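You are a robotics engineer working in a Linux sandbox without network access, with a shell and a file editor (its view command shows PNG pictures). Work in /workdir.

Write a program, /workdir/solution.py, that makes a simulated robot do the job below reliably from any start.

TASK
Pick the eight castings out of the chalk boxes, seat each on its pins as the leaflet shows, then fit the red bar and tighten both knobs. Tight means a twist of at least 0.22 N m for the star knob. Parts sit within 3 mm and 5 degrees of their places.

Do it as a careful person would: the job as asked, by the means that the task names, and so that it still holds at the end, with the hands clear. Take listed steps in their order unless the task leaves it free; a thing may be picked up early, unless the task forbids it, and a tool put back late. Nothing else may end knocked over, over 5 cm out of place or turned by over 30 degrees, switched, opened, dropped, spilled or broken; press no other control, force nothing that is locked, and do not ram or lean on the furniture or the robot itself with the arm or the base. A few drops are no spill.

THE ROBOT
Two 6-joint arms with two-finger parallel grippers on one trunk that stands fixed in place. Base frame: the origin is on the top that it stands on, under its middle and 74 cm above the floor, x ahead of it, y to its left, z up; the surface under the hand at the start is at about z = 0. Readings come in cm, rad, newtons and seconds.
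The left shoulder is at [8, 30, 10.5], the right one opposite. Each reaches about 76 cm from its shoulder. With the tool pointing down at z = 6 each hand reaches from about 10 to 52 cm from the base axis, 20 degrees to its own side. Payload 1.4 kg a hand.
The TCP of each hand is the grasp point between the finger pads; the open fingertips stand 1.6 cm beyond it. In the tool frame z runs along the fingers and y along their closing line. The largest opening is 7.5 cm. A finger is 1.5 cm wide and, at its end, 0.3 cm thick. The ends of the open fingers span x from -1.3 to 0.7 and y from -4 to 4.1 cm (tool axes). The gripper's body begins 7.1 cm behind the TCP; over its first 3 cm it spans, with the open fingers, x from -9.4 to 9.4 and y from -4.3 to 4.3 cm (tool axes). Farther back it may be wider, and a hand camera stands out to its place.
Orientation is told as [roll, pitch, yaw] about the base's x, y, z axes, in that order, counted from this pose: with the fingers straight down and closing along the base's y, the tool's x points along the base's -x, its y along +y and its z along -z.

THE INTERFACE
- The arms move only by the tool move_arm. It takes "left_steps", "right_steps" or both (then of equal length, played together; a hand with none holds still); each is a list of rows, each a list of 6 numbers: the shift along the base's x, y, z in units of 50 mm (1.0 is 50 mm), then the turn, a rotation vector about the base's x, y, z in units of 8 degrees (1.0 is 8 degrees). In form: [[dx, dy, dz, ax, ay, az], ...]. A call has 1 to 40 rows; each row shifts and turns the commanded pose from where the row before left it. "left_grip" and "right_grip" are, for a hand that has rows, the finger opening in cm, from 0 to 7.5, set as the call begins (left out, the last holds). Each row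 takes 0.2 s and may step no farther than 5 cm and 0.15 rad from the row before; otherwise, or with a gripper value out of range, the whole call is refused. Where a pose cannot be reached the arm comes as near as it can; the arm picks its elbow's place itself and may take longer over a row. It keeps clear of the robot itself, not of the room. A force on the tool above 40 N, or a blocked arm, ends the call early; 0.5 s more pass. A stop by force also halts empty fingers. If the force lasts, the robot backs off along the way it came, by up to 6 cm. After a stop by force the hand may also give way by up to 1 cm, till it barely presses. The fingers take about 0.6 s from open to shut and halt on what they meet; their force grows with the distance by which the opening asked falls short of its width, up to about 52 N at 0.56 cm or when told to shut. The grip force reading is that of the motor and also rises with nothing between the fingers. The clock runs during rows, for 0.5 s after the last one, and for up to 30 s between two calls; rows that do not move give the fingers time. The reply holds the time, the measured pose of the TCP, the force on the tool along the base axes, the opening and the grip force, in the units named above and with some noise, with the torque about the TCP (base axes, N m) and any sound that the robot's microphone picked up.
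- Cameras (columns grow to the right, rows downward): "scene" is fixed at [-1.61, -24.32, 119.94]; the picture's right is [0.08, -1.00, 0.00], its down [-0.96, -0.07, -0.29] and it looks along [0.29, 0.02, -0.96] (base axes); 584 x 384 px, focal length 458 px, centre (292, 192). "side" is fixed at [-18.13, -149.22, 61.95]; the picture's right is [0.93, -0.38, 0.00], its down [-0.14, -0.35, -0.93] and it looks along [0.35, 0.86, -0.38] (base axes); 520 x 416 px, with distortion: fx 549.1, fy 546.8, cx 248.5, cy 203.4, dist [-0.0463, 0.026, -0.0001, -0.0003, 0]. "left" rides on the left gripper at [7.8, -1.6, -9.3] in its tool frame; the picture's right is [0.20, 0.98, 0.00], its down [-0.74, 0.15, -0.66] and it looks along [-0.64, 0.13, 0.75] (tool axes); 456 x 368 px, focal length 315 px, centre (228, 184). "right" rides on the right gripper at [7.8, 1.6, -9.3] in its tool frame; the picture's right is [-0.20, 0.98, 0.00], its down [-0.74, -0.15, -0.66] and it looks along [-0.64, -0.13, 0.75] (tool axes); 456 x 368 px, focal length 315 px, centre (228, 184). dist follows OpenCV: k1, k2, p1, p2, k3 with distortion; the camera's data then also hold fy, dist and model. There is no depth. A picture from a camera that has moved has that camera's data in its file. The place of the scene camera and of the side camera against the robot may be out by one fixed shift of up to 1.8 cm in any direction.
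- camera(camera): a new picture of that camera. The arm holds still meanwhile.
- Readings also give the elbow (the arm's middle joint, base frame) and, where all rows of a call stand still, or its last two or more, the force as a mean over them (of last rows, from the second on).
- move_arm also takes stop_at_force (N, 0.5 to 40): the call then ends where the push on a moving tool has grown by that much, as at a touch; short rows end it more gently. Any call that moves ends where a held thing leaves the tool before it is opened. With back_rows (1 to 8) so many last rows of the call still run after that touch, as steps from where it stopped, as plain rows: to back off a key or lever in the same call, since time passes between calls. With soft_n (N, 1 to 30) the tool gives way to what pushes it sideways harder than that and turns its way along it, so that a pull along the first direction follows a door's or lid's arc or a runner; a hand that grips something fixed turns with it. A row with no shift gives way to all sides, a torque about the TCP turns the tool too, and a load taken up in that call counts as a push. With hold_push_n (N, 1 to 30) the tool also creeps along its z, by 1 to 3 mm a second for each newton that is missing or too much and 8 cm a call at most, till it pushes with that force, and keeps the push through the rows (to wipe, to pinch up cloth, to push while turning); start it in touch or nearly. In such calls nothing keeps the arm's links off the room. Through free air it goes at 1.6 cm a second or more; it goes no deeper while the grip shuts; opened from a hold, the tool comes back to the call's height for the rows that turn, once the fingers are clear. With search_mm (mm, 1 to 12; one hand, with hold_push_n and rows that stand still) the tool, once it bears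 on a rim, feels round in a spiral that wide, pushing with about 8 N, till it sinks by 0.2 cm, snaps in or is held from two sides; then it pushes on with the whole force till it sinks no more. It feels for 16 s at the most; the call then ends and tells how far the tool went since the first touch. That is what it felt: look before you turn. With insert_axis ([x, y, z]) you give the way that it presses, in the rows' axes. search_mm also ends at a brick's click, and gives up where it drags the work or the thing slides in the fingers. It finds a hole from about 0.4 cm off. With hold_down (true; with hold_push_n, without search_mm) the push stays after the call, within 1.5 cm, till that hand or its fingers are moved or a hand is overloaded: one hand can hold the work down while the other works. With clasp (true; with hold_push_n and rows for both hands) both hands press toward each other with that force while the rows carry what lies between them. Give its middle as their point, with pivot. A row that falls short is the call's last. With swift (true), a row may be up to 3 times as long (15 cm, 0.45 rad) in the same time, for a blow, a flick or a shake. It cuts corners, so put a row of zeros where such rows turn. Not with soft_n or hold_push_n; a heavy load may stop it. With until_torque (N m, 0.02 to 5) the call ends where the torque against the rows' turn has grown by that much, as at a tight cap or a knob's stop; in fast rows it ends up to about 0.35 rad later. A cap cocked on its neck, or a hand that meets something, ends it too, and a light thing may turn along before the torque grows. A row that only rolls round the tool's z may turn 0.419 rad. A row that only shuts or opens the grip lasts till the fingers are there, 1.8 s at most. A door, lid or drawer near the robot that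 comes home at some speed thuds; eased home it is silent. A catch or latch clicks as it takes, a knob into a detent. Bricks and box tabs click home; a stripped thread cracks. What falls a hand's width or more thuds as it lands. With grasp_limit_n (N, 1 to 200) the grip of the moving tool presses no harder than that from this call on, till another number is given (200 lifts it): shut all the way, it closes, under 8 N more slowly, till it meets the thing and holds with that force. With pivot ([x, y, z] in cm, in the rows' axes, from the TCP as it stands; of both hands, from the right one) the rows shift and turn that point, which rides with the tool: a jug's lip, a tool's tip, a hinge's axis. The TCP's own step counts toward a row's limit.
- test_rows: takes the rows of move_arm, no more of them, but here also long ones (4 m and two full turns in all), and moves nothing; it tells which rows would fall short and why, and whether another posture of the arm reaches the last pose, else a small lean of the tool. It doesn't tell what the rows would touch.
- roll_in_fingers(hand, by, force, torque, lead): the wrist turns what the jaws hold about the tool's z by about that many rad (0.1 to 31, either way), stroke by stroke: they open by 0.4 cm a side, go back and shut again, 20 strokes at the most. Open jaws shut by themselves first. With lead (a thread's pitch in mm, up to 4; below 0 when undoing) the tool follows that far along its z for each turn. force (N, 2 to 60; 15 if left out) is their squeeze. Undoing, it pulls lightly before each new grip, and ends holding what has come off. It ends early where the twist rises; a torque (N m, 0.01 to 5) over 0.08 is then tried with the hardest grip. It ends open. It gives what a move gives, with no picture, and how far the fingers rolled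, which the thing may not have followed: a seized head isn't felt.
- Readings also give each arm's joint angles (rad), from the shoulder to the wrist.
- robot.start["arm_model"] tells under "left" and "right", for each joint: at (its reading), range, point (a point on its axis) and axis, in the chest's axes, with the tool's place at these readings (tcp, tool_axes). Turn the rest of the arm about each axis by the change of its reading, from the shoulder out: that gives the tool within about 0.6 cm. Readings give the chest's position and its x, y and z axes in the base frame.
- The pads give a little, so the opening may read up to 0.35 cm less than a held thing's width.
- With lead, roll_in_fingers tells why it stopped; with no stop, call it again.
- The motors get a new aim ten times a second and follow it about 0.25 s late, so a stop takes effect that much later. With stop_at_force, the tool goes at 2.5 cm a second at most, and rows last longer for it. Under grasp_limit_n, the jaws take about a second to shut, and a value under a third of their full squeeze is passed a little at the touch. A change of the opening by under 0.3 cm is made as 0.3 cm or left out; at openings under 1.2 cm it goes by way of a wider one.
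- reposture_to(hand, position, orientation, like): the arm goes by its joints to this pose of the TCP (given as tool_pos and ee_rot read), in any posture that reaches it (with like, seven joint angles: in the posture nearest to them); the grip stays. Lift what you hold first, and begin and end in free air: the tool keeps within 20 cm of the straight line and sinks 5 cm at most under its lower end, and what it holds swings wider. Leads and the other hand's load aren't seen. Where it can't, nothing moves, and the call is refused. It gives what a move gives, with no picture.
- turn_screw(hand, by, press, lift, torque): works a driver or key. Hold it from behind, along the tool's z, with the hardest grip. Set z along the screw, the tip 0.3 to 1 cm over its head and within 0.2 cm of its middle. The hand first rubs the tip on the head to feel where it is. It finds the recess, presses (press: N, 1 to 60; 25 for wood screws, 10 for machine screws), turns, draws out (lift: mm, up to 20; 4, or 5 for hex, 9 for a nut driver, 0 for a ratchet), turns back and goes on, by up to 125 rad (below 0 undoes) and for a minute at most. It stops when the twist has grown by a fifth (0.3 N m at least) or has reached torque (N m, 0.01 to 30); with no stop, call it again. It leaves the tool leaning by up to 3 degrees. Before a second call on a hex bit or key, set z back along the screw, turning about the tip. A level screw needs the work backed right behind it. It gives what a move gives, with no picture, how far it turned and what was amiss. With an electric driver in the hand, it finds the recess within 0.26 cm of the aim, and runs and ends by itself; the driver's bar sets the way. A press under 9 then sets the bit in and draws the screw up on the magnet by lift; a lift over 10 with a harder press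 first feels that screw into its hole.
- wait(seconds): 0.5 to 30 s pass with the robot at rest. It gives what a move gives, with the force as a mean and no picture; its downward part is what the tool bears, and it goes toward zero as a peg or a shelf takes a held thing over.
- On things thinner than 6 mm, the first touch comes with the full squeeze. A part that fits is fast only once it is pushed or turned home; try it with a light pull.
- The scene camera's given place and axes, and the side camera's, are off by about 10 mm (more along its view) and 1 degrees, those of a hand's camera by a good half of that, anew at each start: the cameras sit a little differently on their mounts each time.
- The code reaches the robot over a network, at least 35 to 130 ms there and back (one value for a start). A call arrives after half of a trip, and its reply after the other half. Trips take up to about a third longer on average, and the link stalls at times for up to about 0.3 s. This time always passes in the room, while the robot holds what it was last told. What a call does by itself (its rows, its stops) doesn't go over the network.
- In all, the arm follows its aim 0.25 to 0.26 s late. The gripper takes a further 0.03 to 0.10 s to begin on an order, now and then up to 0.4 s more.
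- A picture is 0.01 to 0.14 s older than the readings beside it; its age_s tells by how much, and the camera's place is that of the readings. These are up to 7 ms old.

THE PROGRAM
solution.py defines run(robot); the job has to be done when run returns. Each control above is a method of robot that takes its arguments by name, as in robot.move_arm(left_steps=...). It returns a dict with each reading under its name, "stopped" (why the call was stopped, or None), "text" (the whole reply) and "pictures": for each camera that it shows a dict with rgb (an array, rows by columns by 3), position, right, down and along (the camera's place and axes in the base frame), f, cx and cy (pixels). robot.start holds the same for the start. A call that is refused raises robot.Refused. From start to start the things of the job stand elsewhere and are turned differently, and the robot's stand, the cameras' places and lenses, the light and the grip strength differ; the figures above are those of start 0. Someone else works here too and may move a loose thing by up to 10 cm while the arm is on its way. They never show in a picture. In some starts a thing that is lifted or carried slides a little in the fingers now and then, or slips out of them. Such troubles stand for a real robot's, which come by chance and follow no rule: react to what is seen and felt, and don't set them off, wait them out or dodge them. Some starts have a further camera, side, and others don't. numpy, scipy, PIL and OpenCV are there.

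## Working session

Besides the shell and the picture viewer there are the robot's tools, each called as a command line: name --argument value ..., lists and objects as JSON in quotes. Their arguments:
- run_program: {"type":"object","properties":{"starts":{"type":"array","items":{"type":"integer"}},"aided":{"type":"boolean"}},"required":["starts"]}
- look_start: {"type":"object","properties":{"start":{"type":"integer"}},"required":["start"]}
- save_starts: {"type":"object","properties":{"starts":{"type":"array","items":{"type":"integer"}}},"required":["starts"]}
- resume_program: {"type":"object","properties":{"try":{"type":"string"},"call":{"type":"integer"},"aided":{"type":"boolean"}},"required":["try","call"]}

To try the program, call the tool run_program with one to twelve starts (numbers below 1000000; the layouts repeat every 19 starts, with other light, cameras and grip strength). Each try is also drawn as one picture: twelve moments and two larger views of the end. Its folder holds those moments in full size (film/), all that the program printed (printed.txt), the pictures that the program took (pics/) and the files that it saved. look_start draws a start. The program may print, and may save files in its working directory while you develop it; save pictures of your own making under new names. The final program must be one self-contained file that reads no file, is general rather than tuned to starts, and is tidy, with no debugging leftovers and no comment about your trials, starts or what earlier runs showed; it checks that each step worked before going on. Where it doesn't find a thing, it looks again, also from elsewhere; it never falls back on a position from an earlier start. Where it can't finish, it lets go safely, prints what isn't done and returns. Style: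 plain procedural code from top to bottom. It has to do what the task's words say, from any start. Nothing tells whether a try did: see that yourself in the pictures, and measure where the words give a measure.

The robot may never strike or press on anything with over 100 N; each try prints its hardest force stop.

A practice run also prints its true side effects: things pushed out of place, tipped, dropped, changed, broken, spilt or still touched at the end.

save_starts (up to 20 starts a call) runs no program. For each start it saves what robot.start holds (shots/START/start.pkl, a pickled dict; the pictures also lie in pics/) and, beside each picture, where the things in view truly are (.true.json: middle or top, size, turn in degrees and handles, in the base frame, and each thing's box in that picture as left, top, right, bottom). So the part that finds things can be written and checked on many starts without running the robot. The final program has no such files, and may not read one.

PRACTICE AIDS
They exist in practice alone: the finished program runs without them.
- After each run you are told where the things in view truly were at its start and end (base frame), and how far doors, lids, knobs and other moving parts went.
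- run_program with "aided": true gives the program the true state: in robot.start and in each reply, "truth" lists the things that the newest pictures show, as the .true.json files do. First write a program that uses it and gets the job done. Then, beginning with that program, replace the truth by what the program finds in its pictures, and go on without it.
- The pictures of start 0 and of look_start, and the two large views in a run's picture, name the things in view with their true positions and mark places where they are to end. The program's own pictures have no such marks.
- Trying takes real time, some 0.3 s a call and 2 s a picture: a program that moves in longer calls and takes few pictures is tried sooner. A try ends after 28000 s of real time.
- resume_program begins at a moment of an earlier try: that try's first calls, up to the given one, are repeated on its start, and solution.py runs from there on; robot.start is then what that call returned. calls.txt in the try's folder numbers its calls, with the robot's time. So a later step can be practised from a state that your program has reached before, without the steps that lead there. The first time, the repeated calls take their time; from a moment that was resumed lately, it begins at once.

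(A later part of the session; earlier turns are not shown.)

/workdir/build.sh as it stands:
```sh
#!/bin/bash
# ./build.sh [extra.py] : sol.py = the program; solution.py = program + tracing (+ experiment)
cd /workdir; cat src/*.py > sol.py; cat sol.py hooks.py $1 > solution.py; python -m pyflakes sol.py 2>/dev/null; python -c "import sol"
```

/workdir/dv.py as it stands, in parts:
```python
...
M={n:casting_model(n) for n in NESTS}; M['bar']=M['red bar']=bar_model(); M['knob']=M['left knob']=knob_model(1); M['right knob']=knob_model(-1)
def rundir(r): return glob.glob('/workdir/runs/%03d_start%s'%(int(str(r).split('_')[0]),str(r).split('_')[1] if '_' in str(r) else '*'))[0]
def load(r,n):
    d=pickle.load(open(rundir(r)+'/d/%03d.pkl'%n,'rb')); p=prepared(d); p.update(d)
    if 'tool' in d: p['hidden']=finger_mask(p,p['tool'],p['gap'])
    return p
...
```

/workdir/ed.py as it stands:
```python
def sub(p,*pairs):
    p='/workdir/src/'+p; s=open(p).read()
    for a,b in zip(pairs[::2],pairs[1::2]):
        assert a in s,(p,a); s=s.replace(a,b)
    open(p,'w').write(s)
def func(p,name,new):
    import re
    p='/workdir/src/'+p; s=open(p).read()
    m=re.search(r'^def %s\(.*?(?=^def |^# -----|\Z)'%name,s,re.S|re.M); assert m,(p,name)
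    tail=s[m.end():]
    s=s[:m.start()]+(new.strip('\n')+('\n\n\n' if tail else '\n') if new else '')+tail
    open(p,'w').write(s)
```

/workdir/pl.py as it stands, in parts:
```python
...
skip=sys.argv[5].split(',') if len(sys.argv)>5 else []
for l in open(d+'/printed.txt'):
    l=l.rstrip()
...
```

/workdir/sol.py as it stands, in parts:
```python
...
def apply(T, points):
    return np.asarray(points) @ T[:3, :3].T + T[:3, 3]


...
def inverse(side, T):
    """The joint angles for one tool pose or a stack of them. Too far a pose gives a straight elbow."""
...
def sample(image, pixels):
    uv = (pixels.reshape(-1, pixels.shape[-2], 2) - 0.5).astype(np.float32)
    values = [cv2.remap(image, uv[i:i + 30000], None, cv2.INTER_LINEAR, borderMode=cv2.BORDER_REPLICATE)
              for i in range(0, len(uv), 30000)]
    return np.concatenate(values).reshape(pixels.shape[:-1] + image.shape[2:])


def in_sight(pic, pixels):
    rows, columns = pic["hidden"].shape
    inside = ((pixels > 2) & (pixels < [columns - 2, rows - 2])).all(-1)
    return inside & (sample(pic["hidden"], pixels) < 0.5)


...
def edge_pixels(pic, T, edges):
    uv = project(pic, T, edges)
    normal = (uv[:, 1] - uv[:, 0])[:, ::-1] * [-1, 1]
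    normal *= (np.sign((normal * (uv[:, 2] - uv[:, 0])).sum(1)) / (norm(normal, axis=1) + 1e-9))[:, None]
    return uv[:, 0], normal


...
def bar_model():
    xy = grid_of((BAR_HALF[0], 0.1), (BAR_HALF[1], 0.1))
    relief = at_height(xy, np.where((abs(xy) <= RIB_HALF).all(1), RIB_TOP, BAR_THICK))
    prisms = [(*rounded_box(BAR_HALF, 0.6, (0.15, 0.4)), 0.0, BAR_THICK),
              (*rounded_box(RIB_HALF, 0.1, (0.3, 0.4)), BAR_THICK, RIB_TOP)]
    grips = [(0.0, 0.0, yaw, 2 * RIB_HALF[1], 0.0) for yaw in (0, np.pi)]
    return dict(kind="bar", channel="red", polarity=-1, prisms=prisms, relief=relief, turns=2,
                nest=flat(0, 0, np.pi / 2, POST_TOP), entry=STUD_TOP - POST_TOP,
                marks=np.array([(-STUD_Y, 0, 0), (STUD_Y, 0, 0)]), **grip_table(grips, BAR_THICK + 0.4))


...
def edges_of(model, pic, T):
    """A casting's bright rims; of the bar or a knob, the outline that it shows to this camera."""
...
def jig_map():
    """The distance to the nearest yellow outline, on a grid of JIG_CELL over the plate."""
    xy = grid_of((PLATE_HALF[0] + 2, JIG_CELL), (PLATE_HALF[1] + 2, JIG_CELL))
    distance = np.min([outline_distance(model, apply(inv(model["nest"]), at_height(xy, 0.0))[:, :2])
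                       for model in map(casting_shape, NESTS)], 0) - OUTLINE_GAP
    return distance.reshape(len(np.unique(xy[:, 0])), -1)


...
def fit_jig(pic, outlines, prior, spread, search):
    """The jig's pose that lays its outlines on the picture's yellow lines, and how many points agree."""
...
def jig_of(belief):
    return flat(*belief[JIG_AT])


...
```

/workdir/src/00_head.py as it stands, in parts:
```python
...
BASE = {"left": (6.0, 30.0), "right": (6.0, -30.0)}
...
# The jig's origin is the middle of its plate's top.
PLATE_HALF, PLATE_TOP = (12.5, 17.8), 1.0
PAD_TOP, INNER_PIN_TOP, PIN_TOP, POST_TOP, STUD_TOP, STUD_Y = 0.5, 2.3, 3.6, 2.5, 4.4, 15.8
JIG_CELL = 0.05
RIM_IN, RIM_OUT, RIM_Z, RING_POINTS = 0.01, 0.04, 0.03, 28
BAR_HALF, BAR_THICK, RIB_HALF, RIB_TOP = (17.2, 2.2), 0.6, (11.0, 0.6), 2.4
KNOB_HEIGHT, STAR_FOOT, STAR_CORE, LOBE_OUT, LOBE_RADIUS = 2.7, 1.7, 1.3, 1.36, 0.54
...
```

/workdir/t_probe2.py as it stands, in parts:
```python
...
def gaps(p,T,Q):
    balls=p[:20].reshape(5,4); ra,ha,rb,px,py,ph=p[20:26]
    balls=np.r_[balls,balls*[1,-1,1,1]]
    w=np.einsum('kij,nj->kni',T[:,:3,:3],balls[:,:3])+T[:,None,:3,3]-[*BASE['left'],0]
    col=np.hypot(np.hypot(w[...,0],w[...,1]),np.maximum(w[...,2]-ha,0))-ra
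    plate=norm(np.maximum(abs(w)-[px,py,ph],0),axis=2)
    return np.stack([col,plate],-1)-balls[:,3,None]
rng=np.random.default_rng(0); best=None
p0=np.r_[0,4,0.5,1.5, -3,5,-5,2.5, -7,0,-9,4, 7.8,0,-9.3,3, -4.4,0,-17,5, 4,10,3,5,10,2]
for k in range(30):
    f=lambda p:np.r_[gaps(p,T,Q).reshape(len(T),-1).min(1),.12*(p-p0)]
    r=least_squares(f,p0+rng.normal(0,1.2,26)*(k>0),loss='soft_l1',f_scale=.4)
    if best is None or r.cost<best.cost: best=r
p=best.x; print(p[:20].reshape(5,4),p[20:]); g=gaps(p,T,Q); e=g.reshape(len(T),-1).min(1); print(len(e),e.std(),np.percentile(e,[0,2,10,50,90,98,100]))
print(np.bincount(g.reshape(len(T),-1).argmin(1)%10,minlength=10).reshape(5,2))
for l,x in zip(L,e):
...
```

```bash
cd /workdir && python - <<'E'
from ed import *
sub('00_head.py','PLATE_HALF, PLATE_TOP = (12.5, 17.8), 1.0','PLATE_HALF, PLATE_TOP = (12.5, 17.8), 1.2','= 0.5, 2.3, 3.6, 2.5, 4.4, 15.8','= 0.6, 2.4, 3.7, 2.6, 4.5, 15.8')
s=open('t_probe2.py').read()
s=s.replace("plate=norm(np.maximum(abs(w)-[px,py,ph],0),axis=2)","d=abs(w)-[px,py,ph]; plate=norm(np.maximum(d,0),axis=2)+np.minimum(d.max(2),0)").replace(".12*(p-p0)",".05*(p-p0)")
s=s.replace("    r=least_squares(f,p0+","    r=least_squares(lambda p:np.r_[f(p),np.minimum(gaps(p,To,Qo).reshape(len(T),-1).min(1)-1.5,0),np.maximum(gaps(p,Ti,Qi).reshape(len(T),-1).min(1)+.3,0)],p0+")
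s=s.replace("rng=np","""def out(d):
    U=T.copy(); v=T[:,:2,3]-BASE['left']; U[:,:2,3]+=d*v/norm(v,axis=1,keepdims=True); return U,inverse('left',U)
To,Qo=out(4);Ti,Qi=out(-1.5)
rng=np""").replace('range(30)','range(12)')
open('t_probe2.py','w').write(s)
E
./build.sh; python t_probe2.py
cat > t_bias.py <<'E'
from dv import *
import re
O=jig_map()
def offsets(p,m,T,ch=None):
    e=edges_of(m,p,T); uv,n=edge_pixels(p,T,e); st=np.arange(-6,6.1,.25)
    pr=sample(p[m['channel']] if ch is None else ch,uv[:,None]+st[:,None]*n[:,None]); sl=pr[:,8:]-pr[:,:-8]; st=st[4:-4]
    ok=in_sight(p,uv)&(sl.max(1)>.1); d=norm(apply(inv(p['pose'])@T,e[:,0]),axis=1)
    return e[ok,0],st[sl.argmax(1)][ok]*m['polarity'],d[ok]
for r in('8_10','8_7','8_8','8_13'):
    txt=open(rundir(r)+'/printed.txt').read().split('\n'); i=[k for k,l in enumerate(txt) if 'find  left knob' in l][0]
    for l in txt[i-2:i]:
        n=int(re.search(r'#(\d+)',l)[1]); p=load(r,n); j=fit_jig(p,O,jig_of(p['belief']),np.array([.02]*3+[.6]*3),.8); T=j['pose']@M['bar']['nest']
        c=p['colour']; lin=cv2.GaussianBlur((c[...,0]-c[...,1])/200,(0,0),.7)
        for nm,ch in(('log',None),('lin',lin)):
            x,o,d=offsets(p,M['bar'],T,ch); top=x[:,2]>.3; end=abs(x[:,0])>17.1
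            f=lambda m:'%5.2fpx %5.2fcm(%3d)'%(np.median(o[m]),np.median(o[m]*d[m]/315),m.sum()) if m.sum()>4 else '        -          '
            print(r,n,nm,j['count'],'side+',f(~end&(x[:,1]>2)),'side-',f(~end&(x[:,1]<-2)),'top',f(~end&top),'foot',f(~end&~top),'end',f(end))
E
python t_bias.py
```

```text
[[  0.18   4.48  -1.51   2.46]
 [ -0.08   6.56  -6.37   0.74]
 [ -5.49   3.56  -8.49   4.53]
 [  9.59  -0.1  -10.57   1.73]
 [ -4.28   0.12 -17.03   5.12]] [ 5.03 13.26  3.01  7.35 11.84  1.14]
177 0.794252876397432 [-3.18 -2.07 -0.69 -0.01  0.79  2.04  2.89]
[[31 41]
 [25  0]
 [29  0]
 [48  3]
 [ 0  0]]
(0, 2.0, -24, -30) 1.2
(0, 2.0, -24, -15) 1.3
(0, 2.0, -24, 15) -0.8
(0, 2.0, -24, 30) -1.8
(0, 2.0, -24, 45) -2.1
(0, 2.0, -24, 60) -2.1
(0, 2.0, -24, 135) -1.5
(0, 2.0, -8, -30) 1.9
(0, 2.0, -8, -15) 0.7
(0, 2.0, -8, 15) -2.1
(0, 2.0, -8, 30) -2.4
(0, 2.0, -8, 45) -0.8
(0, 2.0, 8, -45) 0.7
(0, 2.0, 8, -30) 2.2
(0, 2.0, 8, -15) 1.1
(0, 2.0, 8, 15) -1.6
(0, 2.0, 8, 30) -1.0
(0, 2.0, 24, -30) 2.3
(0, 2.0, 24, -15) 1.7
(0, 2.0, 44, 0) -1.6
(0, 2.0, 44, 15) -0.9
(0, 8.0, -8, -30) 1.7
(0, 8.0, -8, -15) 0.8
(0, 8.0, 8, -30) 1.0
(0, 8.0, 8, 0) -1.2
(0, 8.0, 8, 15) -1.1
(0, 8.0, 24, -30) 1.2
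(0, 8.0, 24, 0) -0.8
(0, 8.0, 24, 15) -3.2
(0, 8.0, 44, -75) 0.8
(0, 8.0, 44, -30) 2.9
(0, 8.0, 44, -15) 2.2
(0, 8.0, 44, 0) 1.0
(-1.2, 2.0, -8, -120) 0.8
(-1.2, 2.0, -8, 30) -2.3
(-1.2, 2.0, 16, -30) 1.5
(-1.2, 2.0, 16, 0) 0.8
(-1.2, 8.0, -8, -30) 1.2
(-1.2, 8.0, 16, -30) 0.8
(-1.2, 8.0, 16, 0) -1.6
8_10 45 log 1121 side+  0.00px  0.00cm( 53) side-  1.00px  0.07cm( 55) top  0.50px  0.04cm(108) foot         -           end  1.50px  0.15cm( 18)
8_10 45 lin 1121 side+  0.00px  0.00cm( 53) side-  0.75px  0.06cm( 55) top  0.50px  0.04cm(108) foot         -           end  1.50px  0.15cm( 17)
8_10 46 log 1029 side+  0.50px  0.04cm( 27) side-  1.25px  0.11cm( 48) top  1.25px  0.12cm( 55) foot  0.50px  0.04cm( 27) end -1.00px -0.07cm( 23)
8_10 46 lin 1029 side+  0.00px  0.00cm( 27) side-  1.25px  0.12cm( 48) top  1.25px  0.12cm( 55) foot  0.00px  0.00cm( 27) end -1.00px -0.07cm( 23)
8_7 30 log 795 side+  0.50px  0.04cm( 47) side-  0.75px  0.07cm(  6) top  0.50px  0.05cm( 53) foot         -           end  1.50px  0.15cm( 23)
8_7 30 lin 795 side+  0.50px  0.04cm( 47) side-  0.62px  0.06cm(  6) top  0.50px  0.05cm( 53) foot         -           end  1.50px  0.15cm( 23)
8_7 31 log 960 side+  0.50px  0.06cm( 84) side-  0.25px  0.03cm( 84) top  0.50px  0.05cm(168) foot         -           end -0.75px -0.05cm( 46)
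8_7 31 lin 960 side+  0.50px  0.06cm( 84) side-  0.25px  0.03cm( 84) top  0.50px  0.05cm(168) foot         -           end -0.75px -0.05cm( 46)
8_8 44 log 1334 side+  0.75px  0.05cm( 58) side-  1.25px  0.08cm( 56) top  1.00px  0.06cm(114) foot         -           end  3.00px  0.28cm( 19)
8_8 44 lin 1334 side+  0.75px  0.05cm( 58) side-  0.75px  0.04cm( 56) top  0.75px  0.04cm(114) foot         -           end  3.00px  0.28cm( 19)
8_8 45 log 892 side+  0.62px  0.05cm( 26) side-  1.00px  0.09cm( 50) top  1.25px  0.11cm( 75) foot  0.62px  0.05cm( 26) end -0.75px -0.06cm( 23)
8_8 45 lin 892 side+  0.50px  0.04cm( 26) side-  1.00px  0.09cm( 50) top  1.25px  0.10cm( 75) foot  0.50px  0.04cm( 26) end -0.75px -0.06cm( 23)
8_13 51 log 848 side+ -1.00px -0.07cm( 51) side-  2.00px  0.15cm( 54) top  1.25px  0.11cm(105) foot         -           end  1.50px  0.16cm( 23)
8_13 51 lin 848 side+ -0.75px -0.07cm( 51) side-  1.75px  0.15cm( 54) top  1.25px  0.11cm(105) foot         -           end  1.75px  0.18cm( 23)
8_13 52 log 910 side+ -0.88px -0.06cm( 26) side-  2.50px  0.20cm( 42) top  2.25px  0.18cm( 63) foot -0.88px -0.06cm( 26) end -0.75px -0.05cm( 23)
8_13 52 lin 910 side+ -1.25px -0.09cm( 26) side-  2.25px  0.19cm( 42) top  2.00px  0.17cm( 63) foot -1.25px -0.09cm( 26) end -0.50px -0.03cm( 23)
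```

```bash
cd /workdir && python - <<'E'
from ed import *
sub('00_head.py','(17.2, 2.2), 0.6, (11.0, 0.6), 2.4','(17.2, 2.2), 0.8, (11.0, 0.6), 2.4')
s=open('t_probe2.py').read()
s=s.replace("balls=p[:20].reshape(5,4); ra,ha,rb,px,py,ph=p[20:26]","balls=p[:28].reshape(7,4); ra,ha,rb,px,py,ph=p[28:]").replace("    balls=np.r_[balls,balls*[1,-1,1,1]]\n","")
s=s.replace("0,4,0.5,1.5, -3,5,-5,2.5, -7,0,-9,4, 7.8,0,-9.3,3, -4.4,0,-17,5,","0,4,0.5,1.5, 0,-4,0.5,1.5, -3,5,-6,2.5, -3,-5,-6,2.5, -7,3,-9,3, 7.8,0,-9.3,3, -4.4,0,-13,5,").replace("1.2,26","1.5,34").replace("p[:20].reshape(5,4),p[20:]","p[:28].reshape(7,4),p[28:]").replace("%10,minlength=10).reshape(5,2)",",minlength=14).reshape(7,2)")
open('t_probe2.py','w').write(s)
E
./build.sh; python t_probe2.py
```

```text
[[  0.3    4.92  -2.84   1.34]
 [ -0.48  -3.39  -4.81   3.34]
 [  0.62   6.69  -5.48   0.35]
 [ -4.83  -0.6   -7.38   6.9 ]
 [ -4.79   6.16  -5.59   1.28]
 [  8.88  -2.02  -9.44   2.02]
 [ -5.12  -0.47 -12.44   4.8 ]] [ 5.79 10.65  3.14  4.04 11.76  3.67]
177 0.4959132018895579 [-1.53 -1.22 -0.57 -0.02  0.55  1.02  1.47]
[[22  5]
 [31  5]
 [23  0]
 [19  1]
 [15  0]
 [51  5]
 [ 0  0]]
(0, 2.0, -24, 45) -1.3
(0, 2.0, -24, 60) -1.5
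(0, 2.0, -8, 15) -1.0
(0, 2.0, -8, 30) -1.1
(0, 2.0, 24, 15) 0.7
(0, 2.0, 44, -60) -1.3
(0, 2.0, 44, -15) -1.2
(0, 2.0, 44, 0) -1.0
(0, 2.0, 44, 30) 0.8
(0, 2.0, 44, 45) -0.8
(0, 2.0, 44, 60) -1.0
(0, 8.0, -8, -30) 0.9
(0, 8.0, -8, -15) 0.8
(0, 8.0, -8, 0) 1.0
(0, 8.0, -8, 15) 0.7
(0, 8.0, 24, -30) -1.1
(0, 8.0, 24, 15) -1.5
(0, 8.0, 44, -15) 1.3
(0, 8.0, 44, 0) 1.5
(0, 8.0, 44, 15) 1.4
(-1.2, 2.0, -8, 30) -1.0
(-1.2, 2.0, 16, 0) 1.0
(-1.2, 8.0, -8, -30) 0.7
(-1.2, 8.0, -8, 0) 1.0
(-1.2, 8.0, 16, -30) -1.0
```

```bash
cd /workdir && ls && wc -l src/* && cat src/00_head.py src/10_geom.py src/20_edges.py
```

```text
V.pkl
a1.py
a2.py
a3.py
a4.py
ba.py
ba2.pkl
ba2.py
ba3.py
ba4.py
build.sh
cal.py
dev.py
dv.py
ed.py
fing.py
fing2.py
hooks.py
kin.py
pics
pl.py
probeL.pkl
runs
shots
sol.py
solution.py
src
start0
t7.py
t_app.py
t_bias.py
t_cal.py
t_fr.py
t_hand.py
t_plan.py
t_probe.py
t_probe2.py
t_sc2.py
t_scene.py
truth.py
v
views.pkl
vis.py
x1.py
  108 src/00_head.py
   85 src/10_geom.py
  112 src/20_edges.py
  146 src/30_models.py
  195 src/40_find.py
  217 src/50_arm.py
  146 src/60_see.py
  154 src/65_things.py
   91 src/70_plan.py
  143 src/80_handle.py
   24 src/85_bar.py
   44 src/90_run.py
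 1465 total
"""Load the pin jig: seat eight castings, fit the red keeper bar, tighten both star knobs.

Lengths are in cm and angles in rad. A pose is a 4 x 4 matrix. The scene camera gives the rough
places. The hand cameras give the exact ones: they see the fingers, the thing between them and
the yellow outlines on the jig in one picture, so the arms' own errors drop out.
"""
import cv2
import numpy as np
from numpy.linalg import inv, norm
from scipy.ndimage import map_coordinates
from scipy.spatial.distance import cdist
from scipy.spatial.transform import Rotation

DEG = np.pi / 180
PIXEL_WEIGHT = 0.5

# ---------------------------------------------------------------- the robot

SIDES = ("left", "right")
BASE = {"left": (6.0, 30.0), "right": (6.0, -30.0)}
SHOULDER_Z, SHOULDER_OUT, UPPER_ARM, FOREARM = 10.5, 2.0, 26.4, (24.5, 6.0)
WRIST, HAND, TCP_OUT = 7.39, 16.64, 4.4
DOWN = np.diag([-1.0, 1.0, -1.0, 1.0])
JOINT_RANGE = {"left": np.array([[-1.7, -1.2, 0.6, -1.5, -1.45, -2.03], [2.55, 2.0, 3.0, 1.52, 1.45, 2.03]]),
               "right": np.array([[-2.55, -1.2, 0.6, -1.5, -1.45, -2.03], [1.7, 2.0, 3.0, 1.52, 1.45, 2.03]])}
# Friction makes a joint trail its command by about TRAIL; LEVER is its distance from the tool.
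TRAIL = np.array([0.4, 1.35, 1.2, 1.25, 0.97, 0.8]) * DEG
LEVER = np.array([40.0, 40.0, 36.0, 25.0, 18.0, 8.0])
# Postures of the left arm: drawn in, turned out of the other's way, and out of the scene camera's view.
TUCKED = np.array([0.0, 0.0, 1.55, 1.35, 0.0, 0.0])
ASIDE = np.array([1.1, 0.0, 1.55, 1.35, 0.0, 0.0])
AWAY = np.array([2.45, 0.5, 1.2, 1.2, 0.0, 0.0])
OPEN, TIP = 7.5, 1.6
# The hand may lean about its closing line, fingers outward, to reach farther.
LEANS = np.array([-24, -16, -8, 0, 8, 16, 24, 32, 38, 44]) * DEG
CAMERA_AT, VIEW_RAY = np.array([7.8, 0.0, -9.3]), np.array([-0.49, 0.0, 0.872])
# A finger's outline as its camera sees it, in tool axes, y counted from the gripping face.
FINGER_OUTLINE = np.array([[0.52, 2.23, -4.33], [0.57, 0.85, -1.17], [0.62, 0.31, 1.56],
                           [0.56, 0.05, 1.5], [-0.55, 0.04, 1.46], [-2.81, 0.12, -0.99]])
# Its cross sections: z, least x, greatest x, inner y, outer y.
FINGER_SECTIONS = [(1.55, -0.55, 0.62, 0.0, 0.3), (-1.15, -2.9, 0.6, 0.05, 0.85),
                   (-4.3, -5.8, 0.7, 0.15, 2.3), (-7.0, -7.5, 0.9, 0.3, 3.6)]

# ---------------------------------------------------------------- the work

# A casting is a set of bosses (x, y, radius, bore radius) joined by webs (boss, boss, half
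# width at each end). Boss 0 lies under the bar; x points from there to the edge of the jig.
CASTING_HEIGHT, WEB_HEIGHT = 2.0, 1.4
SHAPES = {
    "steering arm": dict(bosses=[(0, 0, 1.1, 0.5), (3.4, 0, 1.1, 0.5), (8.2, 2.6, 1.2, 0.6)],
                         webs=[(0, 1, 0.92, 0.92), (1, 2, 0.92, 0.72)], pinned=[0, 2]),
    "hub carrier": dict(bosses=[(0, 0, 1.1, 0.5), (4.4, 0, 2.1, 1.3), (8.4, 2.4, 0.9, 0.4)],
                        webs=[(0, 1, 0.82, 1.3), (1, 2, 1.1, 0.61)], pinned=[0, 1]),
    "drop link": dict(bosses=[(0, 0, 1.1, 0.5), (8.0, 0, 1.5, 0.8)],
                      webs=[(0, 1, 0.71, 0.9)], pinned=[0, 1]),
    "caliper bracket": dict(bosses=[(0, 0, 1.1, 0.5), (8.4, 0, 1.1, 0.5), (3.0, 2.9, 1.0, 0.4)],
                            webs=[(0, 1, 0.61, 0.61), (1, 2, 0.61, 0.61), (0, 2, 0.61, 0.61)], pinned=[0, 1]),
    "wishbone": dict(bosses=[(0, 0, 1.1, 0.5), (7.8, 1.8, 1.0, 0.5), (7.8, -1.8, 1.0, 0.5)],
                     webs=[(0, 1, 0.62, 0.62), (0, 2, 0.62, 0.62)], pinned=[0, 1, 2]),
}
# Where the jaws take each shape: x, y, the directions of the jaws' faces in degrees, width, cost.
# Grips that cost ROUGH_GRIP or more serve only to move a casting to a handier place.
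ROUGH_GRIP = 2.0
GRIPS = {
    "steering arm": [(5.4, 1.1, [28], 1.7, 0.2), (3.37, 0.12, [14], 2.3, 0.6), (8.3, 2.65, [8, 48], 2.4, 2.0),
                     (8.4, 2.7, [-5, 62], 2.5, 3.0), (-0.2, 0, [-15, 15], 2.3, 2.5), (-0.3, 0, [-30, 30], 2.4, 3.5)],
    "hub carrier": [(4.4, 0, [5, 15, 25], 4.2, 0.0), (4.4, 0, [-5, 35], 4.2, 0.4), (4.4, 0, [-15, 45], 4.2, 1.0),
                    (4.4, 0, [-25, 55], 4.3, 2.5)],
    "drop link": [(4.2, 0, [0], 1.65, 0.0), (8.0, 0, [-25, -12, 12, 25], 3.0, 2.0), (8.2, 0, [-40, 40], 3.1, 3.0)],
    "caliper bracket": [(3.0, 1.65, [0], 4.5, 0.0), (3.0, 1.6, [-10, 10], 4.6, 2.0), (8.6, 0, [-28, -14], 2.4, 3.0),
                        (-0.3, -0.1, [22, 37], 2.5, 3.5)],
    "wishbone": [(4.8, 0, [0], 3.9, 0.0), (7.8, 0, [0], 5.6, 2.0), (-0.2, 0, [-15, 15], 2.3, 3.0),
                 (-0.3, 0, [-30, 30], 2.4, 4.0)],
}
# The nests in the leaflet's order: shape, hand (-1 is its mirror image), row, y on the jig.
NESTS = {
    "far steering arm": ("steering arm", 1, 1, 9.48), "far hub carrier": ("hub carrier", -1, 1, 4.21),
    "drop link": ("drop link", 1, 1, -3.61), "far caliper bracket": ("caliper bracket", -1, 1, -9.43),
    "near caliper bracket": ("caliper bracket", 1, -1, 12.23), "wishbone": ("wishbone", 1, -1, 3.61),
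    "near steering arm": ("steering arm", -1, -1, -4.97), "near hub carrier": ("hub carrier", 1, -1, -10.23),
}
ROW_X, OUTLINE_GAP = 1.52, 0.1
# The jig's origin is the middle of its plate's top.
PLATE_HALF, PLATE_TOP = (12.5, 17.8), 1.2
PAD_TOP, INNER_PIN_TOP, PIN_TOP, POST_TOP, STUD_TOP, STUD_Y = 0.6, 2.4, 3.7, 2.6, 4.5, 15.8
JIG_CELL = 0.05
RIM_IN, RIM_OUT, RIM_Z, RING_POINTS = 0.01, 0.04, 0.03, 28
BAR_HALF, BAR_THICK, RIB_HALF, RIB_TOP = (17.2, 2.2), 0.8, (11.0, 0.6), 2.4
KNOB_HEIGHT, STAR_FOOT, STAR_CORE, LOBE_OUT, LOBE_RADIUS = 2.7, 1.7, 1.3, 1.36, 0.54
LEAFLET_SLOPE, WALL_X = 2.75, 75.0
# The robot's post and the feet of its arms: x, y, radius, height.
FIXTURES = [(0, 0, 6.5, 4.0), (0, 0, 4.0, 100.0), (6, 30, 5.5, 30.0), (6, -30, 5.5, 30.0)]
# The height maps: corner and number of cells.
MAP, MAP_CELL = (np.array([-30.0, -105.0]), (440, 840)), 0.25
# Where things are looked for: corner and size.
TABLE = np.array([-10.0, -95.0]), (85, 190)

# ---------------------------------------------------------------- the belief

# One vector holds what the hand cameras teach: the jig's x, y, yaw and z, the x, y and yaw of the
# loose thing in view, and for each arm six joint offsets, two sags and the camera's tilt.
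JIG_AT, LOOSE_AT = slice(0, 4), slice(4, 7)
ARM_AT = {"left": slice(7, 18), "right": slice(18, 29)}
DOUBT = np.r_[4.0, 4.0, 0.05, 0.1, 4.0, 4.0, 0.5, np.tile(np.repeat([2.0, 0.7, 0.6], [6, 2, 3]) * DEG, 2)]
VIEW_NOISE = np.array([0.3 * DEG] * 3 + [0.12] * 3)
# How far a fit may stray from its prior, for a thing on the table and for one in the hand.
ON_TABLE = np.array([0.015, 0.015, 0.1, 0.6, 0.6, 0.3])
IN_HAND = np.array([0.03, 0.03, 0.1, 0.3, 0.3, 0.1])

# ---------------------------------------------------------------- poses

def turn(x=0.0, y=0.0, z=0.0):
    """The pose that turns by this rotation vector."""
    T = np.eye(4)
    T[:3, :3] = cv2.Rodrigues(np.array([x, y, z], float))[0]
    return T


def shift(x=0.0, y=0.0, z=0.0):
    T = np.eye(4)
    T[:3, 3] = x, y, z
    return T


def flat(x, y, yaw, z=0.0):
    """The pose of a thing that lies level."""
    return shift(x, y, z) @ turn(z=yaw)


def twist(v):
    """The pose of six numbers: rotation vector, then shift."""
    return shift(*v[3:6]) @ turn(*v[:3])


def untwist(T):
    return np.r_[Rotation.from_matrix(T[:3, :3]).as_rotvec(), T[:3, 3]]


def yaw_of(T):
    return np.arctan2(T[1, 0] - T[0, 1], T[0, 0] + T[1, 1])


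def tilt_of(T):
    return np.arccos(np.clip(T[2, 2], -1, 1))


def levelled(T, z=None):
    return flat(T[0, 3], T[1, 3], yaw_of(T), T[2, 3] if z is None else z)


def apply(T, points):
    return np.asarray(points) @ T[:3, :3].T + T[:3, 3]


def at_height(xy, z):
    xy = np.asarray(xy, float)
    return np.concatenate([xy, np.broadcast_to(z, xy.shape[:-1])[..., None]], -1)


def spokes(count):
    angles = np.arange(count) * 2 * np.pi / count
    return np.c_[np.cos(angles), np.sin(angles)]


def wrap(angle):
    return (angle + np.pi) % (2 * np.pi) - np.pi


def forward(side, q):
    """The tool's pose at joint angles (azimuth, shoulder, elbow, pitch, yaw, roll)."""
    return (shift(*BASE[side], SHOULDER_Z) @ turn(z=q[0]) @ shift(SHOULDER_OUT) @ turn(y=q[1])
            @ shift(z=UPPER_ARM) @ turn(y=q[2] - np.pi / 2) @ shift(FOREARM[0], 0, FOREARM[1])
            @ turn(y=q[3] - np.pi / 2) @ shift(z=-WRIST) @ turn(x=q[4]) @ shift(z=-HAND)
            @ turn(z=q[5]) @ shift(-TCP_OUT) @ DOWN)


def inverse(side, T):
    """The joint angles for one tool pose or a stack of them. Too far a pose gives a straight elbow."""
    x, z = T[..., :3, 0], T[..., :3, 2]
    w = T[..., :3, 3] - TCP_OUT * x - HAND * z - [*BASE[side], SHOULDER_Z]
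    azimuth = np.arctan2(w[..., 1], w[..., 0])
    c, s = np.cos(azimuth), np.sin(azimuth)
    yaw = np.arcsin(np.clip(c * z[..., 1] - s * z[..., 0], -1, 1))
    pitch = np.arctan2(-c * z[..., 0] - s * z[..., 1], -z[..., 2])
    ahead = np.stack([c * np.cos(pitch), s * np.cos(pitch), -np.sin(pitch)], -1)
    roll = np.arctan2(-(x * np.cross(ahead, z)).sum(-1), -(x * ahead).sum(-1))
    r = np.hypot(w[..., 0], w[..., 1]) - SHOULDER_OUT + WRIST * np.sin(pitch)
    h = w[..., 2] + WRIST * np.cos(pitch)
    length = np.hypot(*FOREARM)
    bend = np.arccos(np.clip((r * r + h * h - UPPER_ARM ** 2 - length ** 2) / (2 * UPPER_ARM * length), -1, 1))
    shoulder = np.arctan2(r, h) - np.arctan2(length * np.sin(bend), UPPER_ARM + length * np.cos(bend))
    elbow = bend + np.arctan2(FOREARM[1], FOREARM[0])
    return np.stack([azimuth, shoulder, elbow, pitch + np.pi - shoulder - elbow, yaw, roll], -1)

# ---------------------------------------------------------------- pictures and edges

def prepared(picture):
    """Adds the given camera pose and the channels that the finders work on."""
    rgb = picture["rgb"].astype(np.float32)
    axes = Rotation.from_matrix(np.c_[picture["right"], picture["down"], picture["along"]])
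    given = shift(*picture["position"])
    given[:3, :3] = axes.as_matrix()
    red, green, blue, shade = (cv2.GaussianBlur(np.log(channel + 30), (0, 0), 0.7)
                               for channel in (*cv2.split(rgb), rgb.mean(2)))
    return dict(picture, given=given, pose=given, colour=rgb, shade=shade, red=red - green, blue=blue - red,
                hidden=np.zeros_like(shade))


def project(pic, T, points):
    """The pixels of points of a thing whose pose is T."""
    p = apply(inv(pic["pose"]) @ T, points)
    return p[..., :2] / np.maximum(p[..., 2:], 0.1) * pic["f"] + [pic["cx"], pic["cy"]]


def on_plane(pic, camera, pixels, z):
    """Where the rays of these pixels meet the plane at height z, and how far off that is."""
    rays = at_height((pixels - [pic["cx"], pic["cy"]]) / pic["f"], 1.0) @ camera[:3, :3].T
    depth = (z - camera[2, 3]) / np.minimum(rays[..., 2], -1e-3)
    return camera[:2, 3] + rays[..., :2] * depth[..., None], depth


def sample(image, pixels):
    uv = (pixels.reshape(-1, pixels.shape[-2], 2) - 0.5).astype(np.float32)
    values = [cv2.remap(image, uv[i:i + 30000], None, cv2.INTER_LINEAR, borderMode=cv2.BORDER_REPLICATE)
              for i in range(0, len(uv), 30000)]
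    return np.concatenate(values).reshape(pixels.shape[:-1] + image.shape[2:])


def in_sight(pic, pixels):
    rows, columns = pic["hidden"].shape
    inside = ((pixels > 2) & (pixels < [columns - 2, rows - 2])).all(-1)
    return inside & (sample(pic["hidden"], pixels) < 0.5)


def edge_points(points, along, brighter):
    """Edge model: each point with a step along its edge and a step toward the brighter side."""
    return np.stack([points, points + 0.02 * along, points + 0.02 * brighter], 1)


def level_edges(xy, z, brighter):
    return edge_points(at_height(xy, z), at_height(brighter[:, ::-1] * [-1, 1], 0.0), at_height(brighter, 0.0))


def edge_pixels(pic, T, edges):
    uv = project(pic, T, edges)
    normal = (uv[:, 1] - uv[:, 0])[:, ::-1] * [-1, 1]
    normal *= (np.sign((normal * (uv[:, 2] - uv[:, 0])).sum(1)) / (norm(normal, axis=1) + 1e-9))[:, None]
    return uv[:, 0], normal


def best_shift(pic, channel, edges, T, shifts, blur=1.5):
    """Of T moved by each of these shifts, the pose whose edges match best, and its score."""
    image = cv2.GaussianBlur(pic[channel], (0, 0), blur)
    normal = edge_pixels(pic, T, edges)[1] * blur
    uv = project(pic, T, edges[:, 0] + shifts[:, None])
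    slope = sample(image, uv + normal) - sample(image, uv - normal)
    score = (np.tanh(slope / 0.12) * in_sight(pic, uv)).mean(1)
    return T @ shift(*shifts[score.argmax()]), score.max()


def linearised(function, v):
    value = function(v)
    return value, np.stack([(function(v + 1e-3 * d) - value) / 1e-3 for d in np.eye(len(v))], 1)


def solve(residuals, v, steps, soft):
    """Gauss-Newton steps on robustly weighted pixel errors and a unit prior: result and covariance."""
    for _ in range(steps):
        r, jacobian = linearised(residuals, v)
        weighted = jacobian.T / (1 + (r / soft) ** 2) * PIXEL_WEIGHT
        covariance = inv(weighted @ jacobian + np.eye(len(v)))
        v = v - covariance @ (weighted @ r + v)
    return v, covariance


def fit_edges(pic, channel, edges, prior, spread, start=None, reaches=(6, 4, 2.5, 1.5)):
    """The pose near the prior that lays the model on the picture's edges.

    spread is the prior's uncertainty as a twist. The result also has the pose's covariance, the
    share of the model that is in sight, and the share of that which lies on edges.
    """
    v = np.zeros(6) if start is None else untwist(inv(prior) @ start) / spread
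    for reach in reaches:
        uv, normal = edge_pixels(pic, prior @ twist(v * spread), edges)
        steps = np.arange(-reach - 1, reach + 1.1, 0.25)
        profile = sample(pic[channel], uv[:, None] + steps[:, None] * normal[:, None])
        slope, steps = profile[:, 8:] - profile[:, :-8], steps[4:-4]
        pick = (slope * np.exp(-0.5 * (steps / reach) ** 2)).argmax(1)
        seen = in_sight(pic, uv)
        good = seen & (slope[np.arange(len(uv)), pick] > 0.06) & (abs(steps[pick]) < reach)
        goal = ((uv + steps[pick, None] * normal) * normal).sum(1)

        def errors(v):
            return ((project(pic, prior @ twist(v * spread), edges[:, 0]) * normal).sum(1) - goal)[good]

        v, covariance = solve(errors, v, 3, reach / 3)
    good[good] = abs(errors(v)) < 1.0
    return dict(pose=prior @ twist(v * spread), covariance=covariance * np.outer(spread, spread),
                good=good, seen=seen.mean(), match=good.sum() / max(seen.sum(), 25))


def grid_of(*spans):
    """All points of a grid, each axis given as (half width, step)."""
    axes = [np.arange(-half, half + 1e-6, step) for half, step in spans]
    return np.stack(np.meshgrid(*axes, indexing="ij"), -1).reshape(-1, len(spans))
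```

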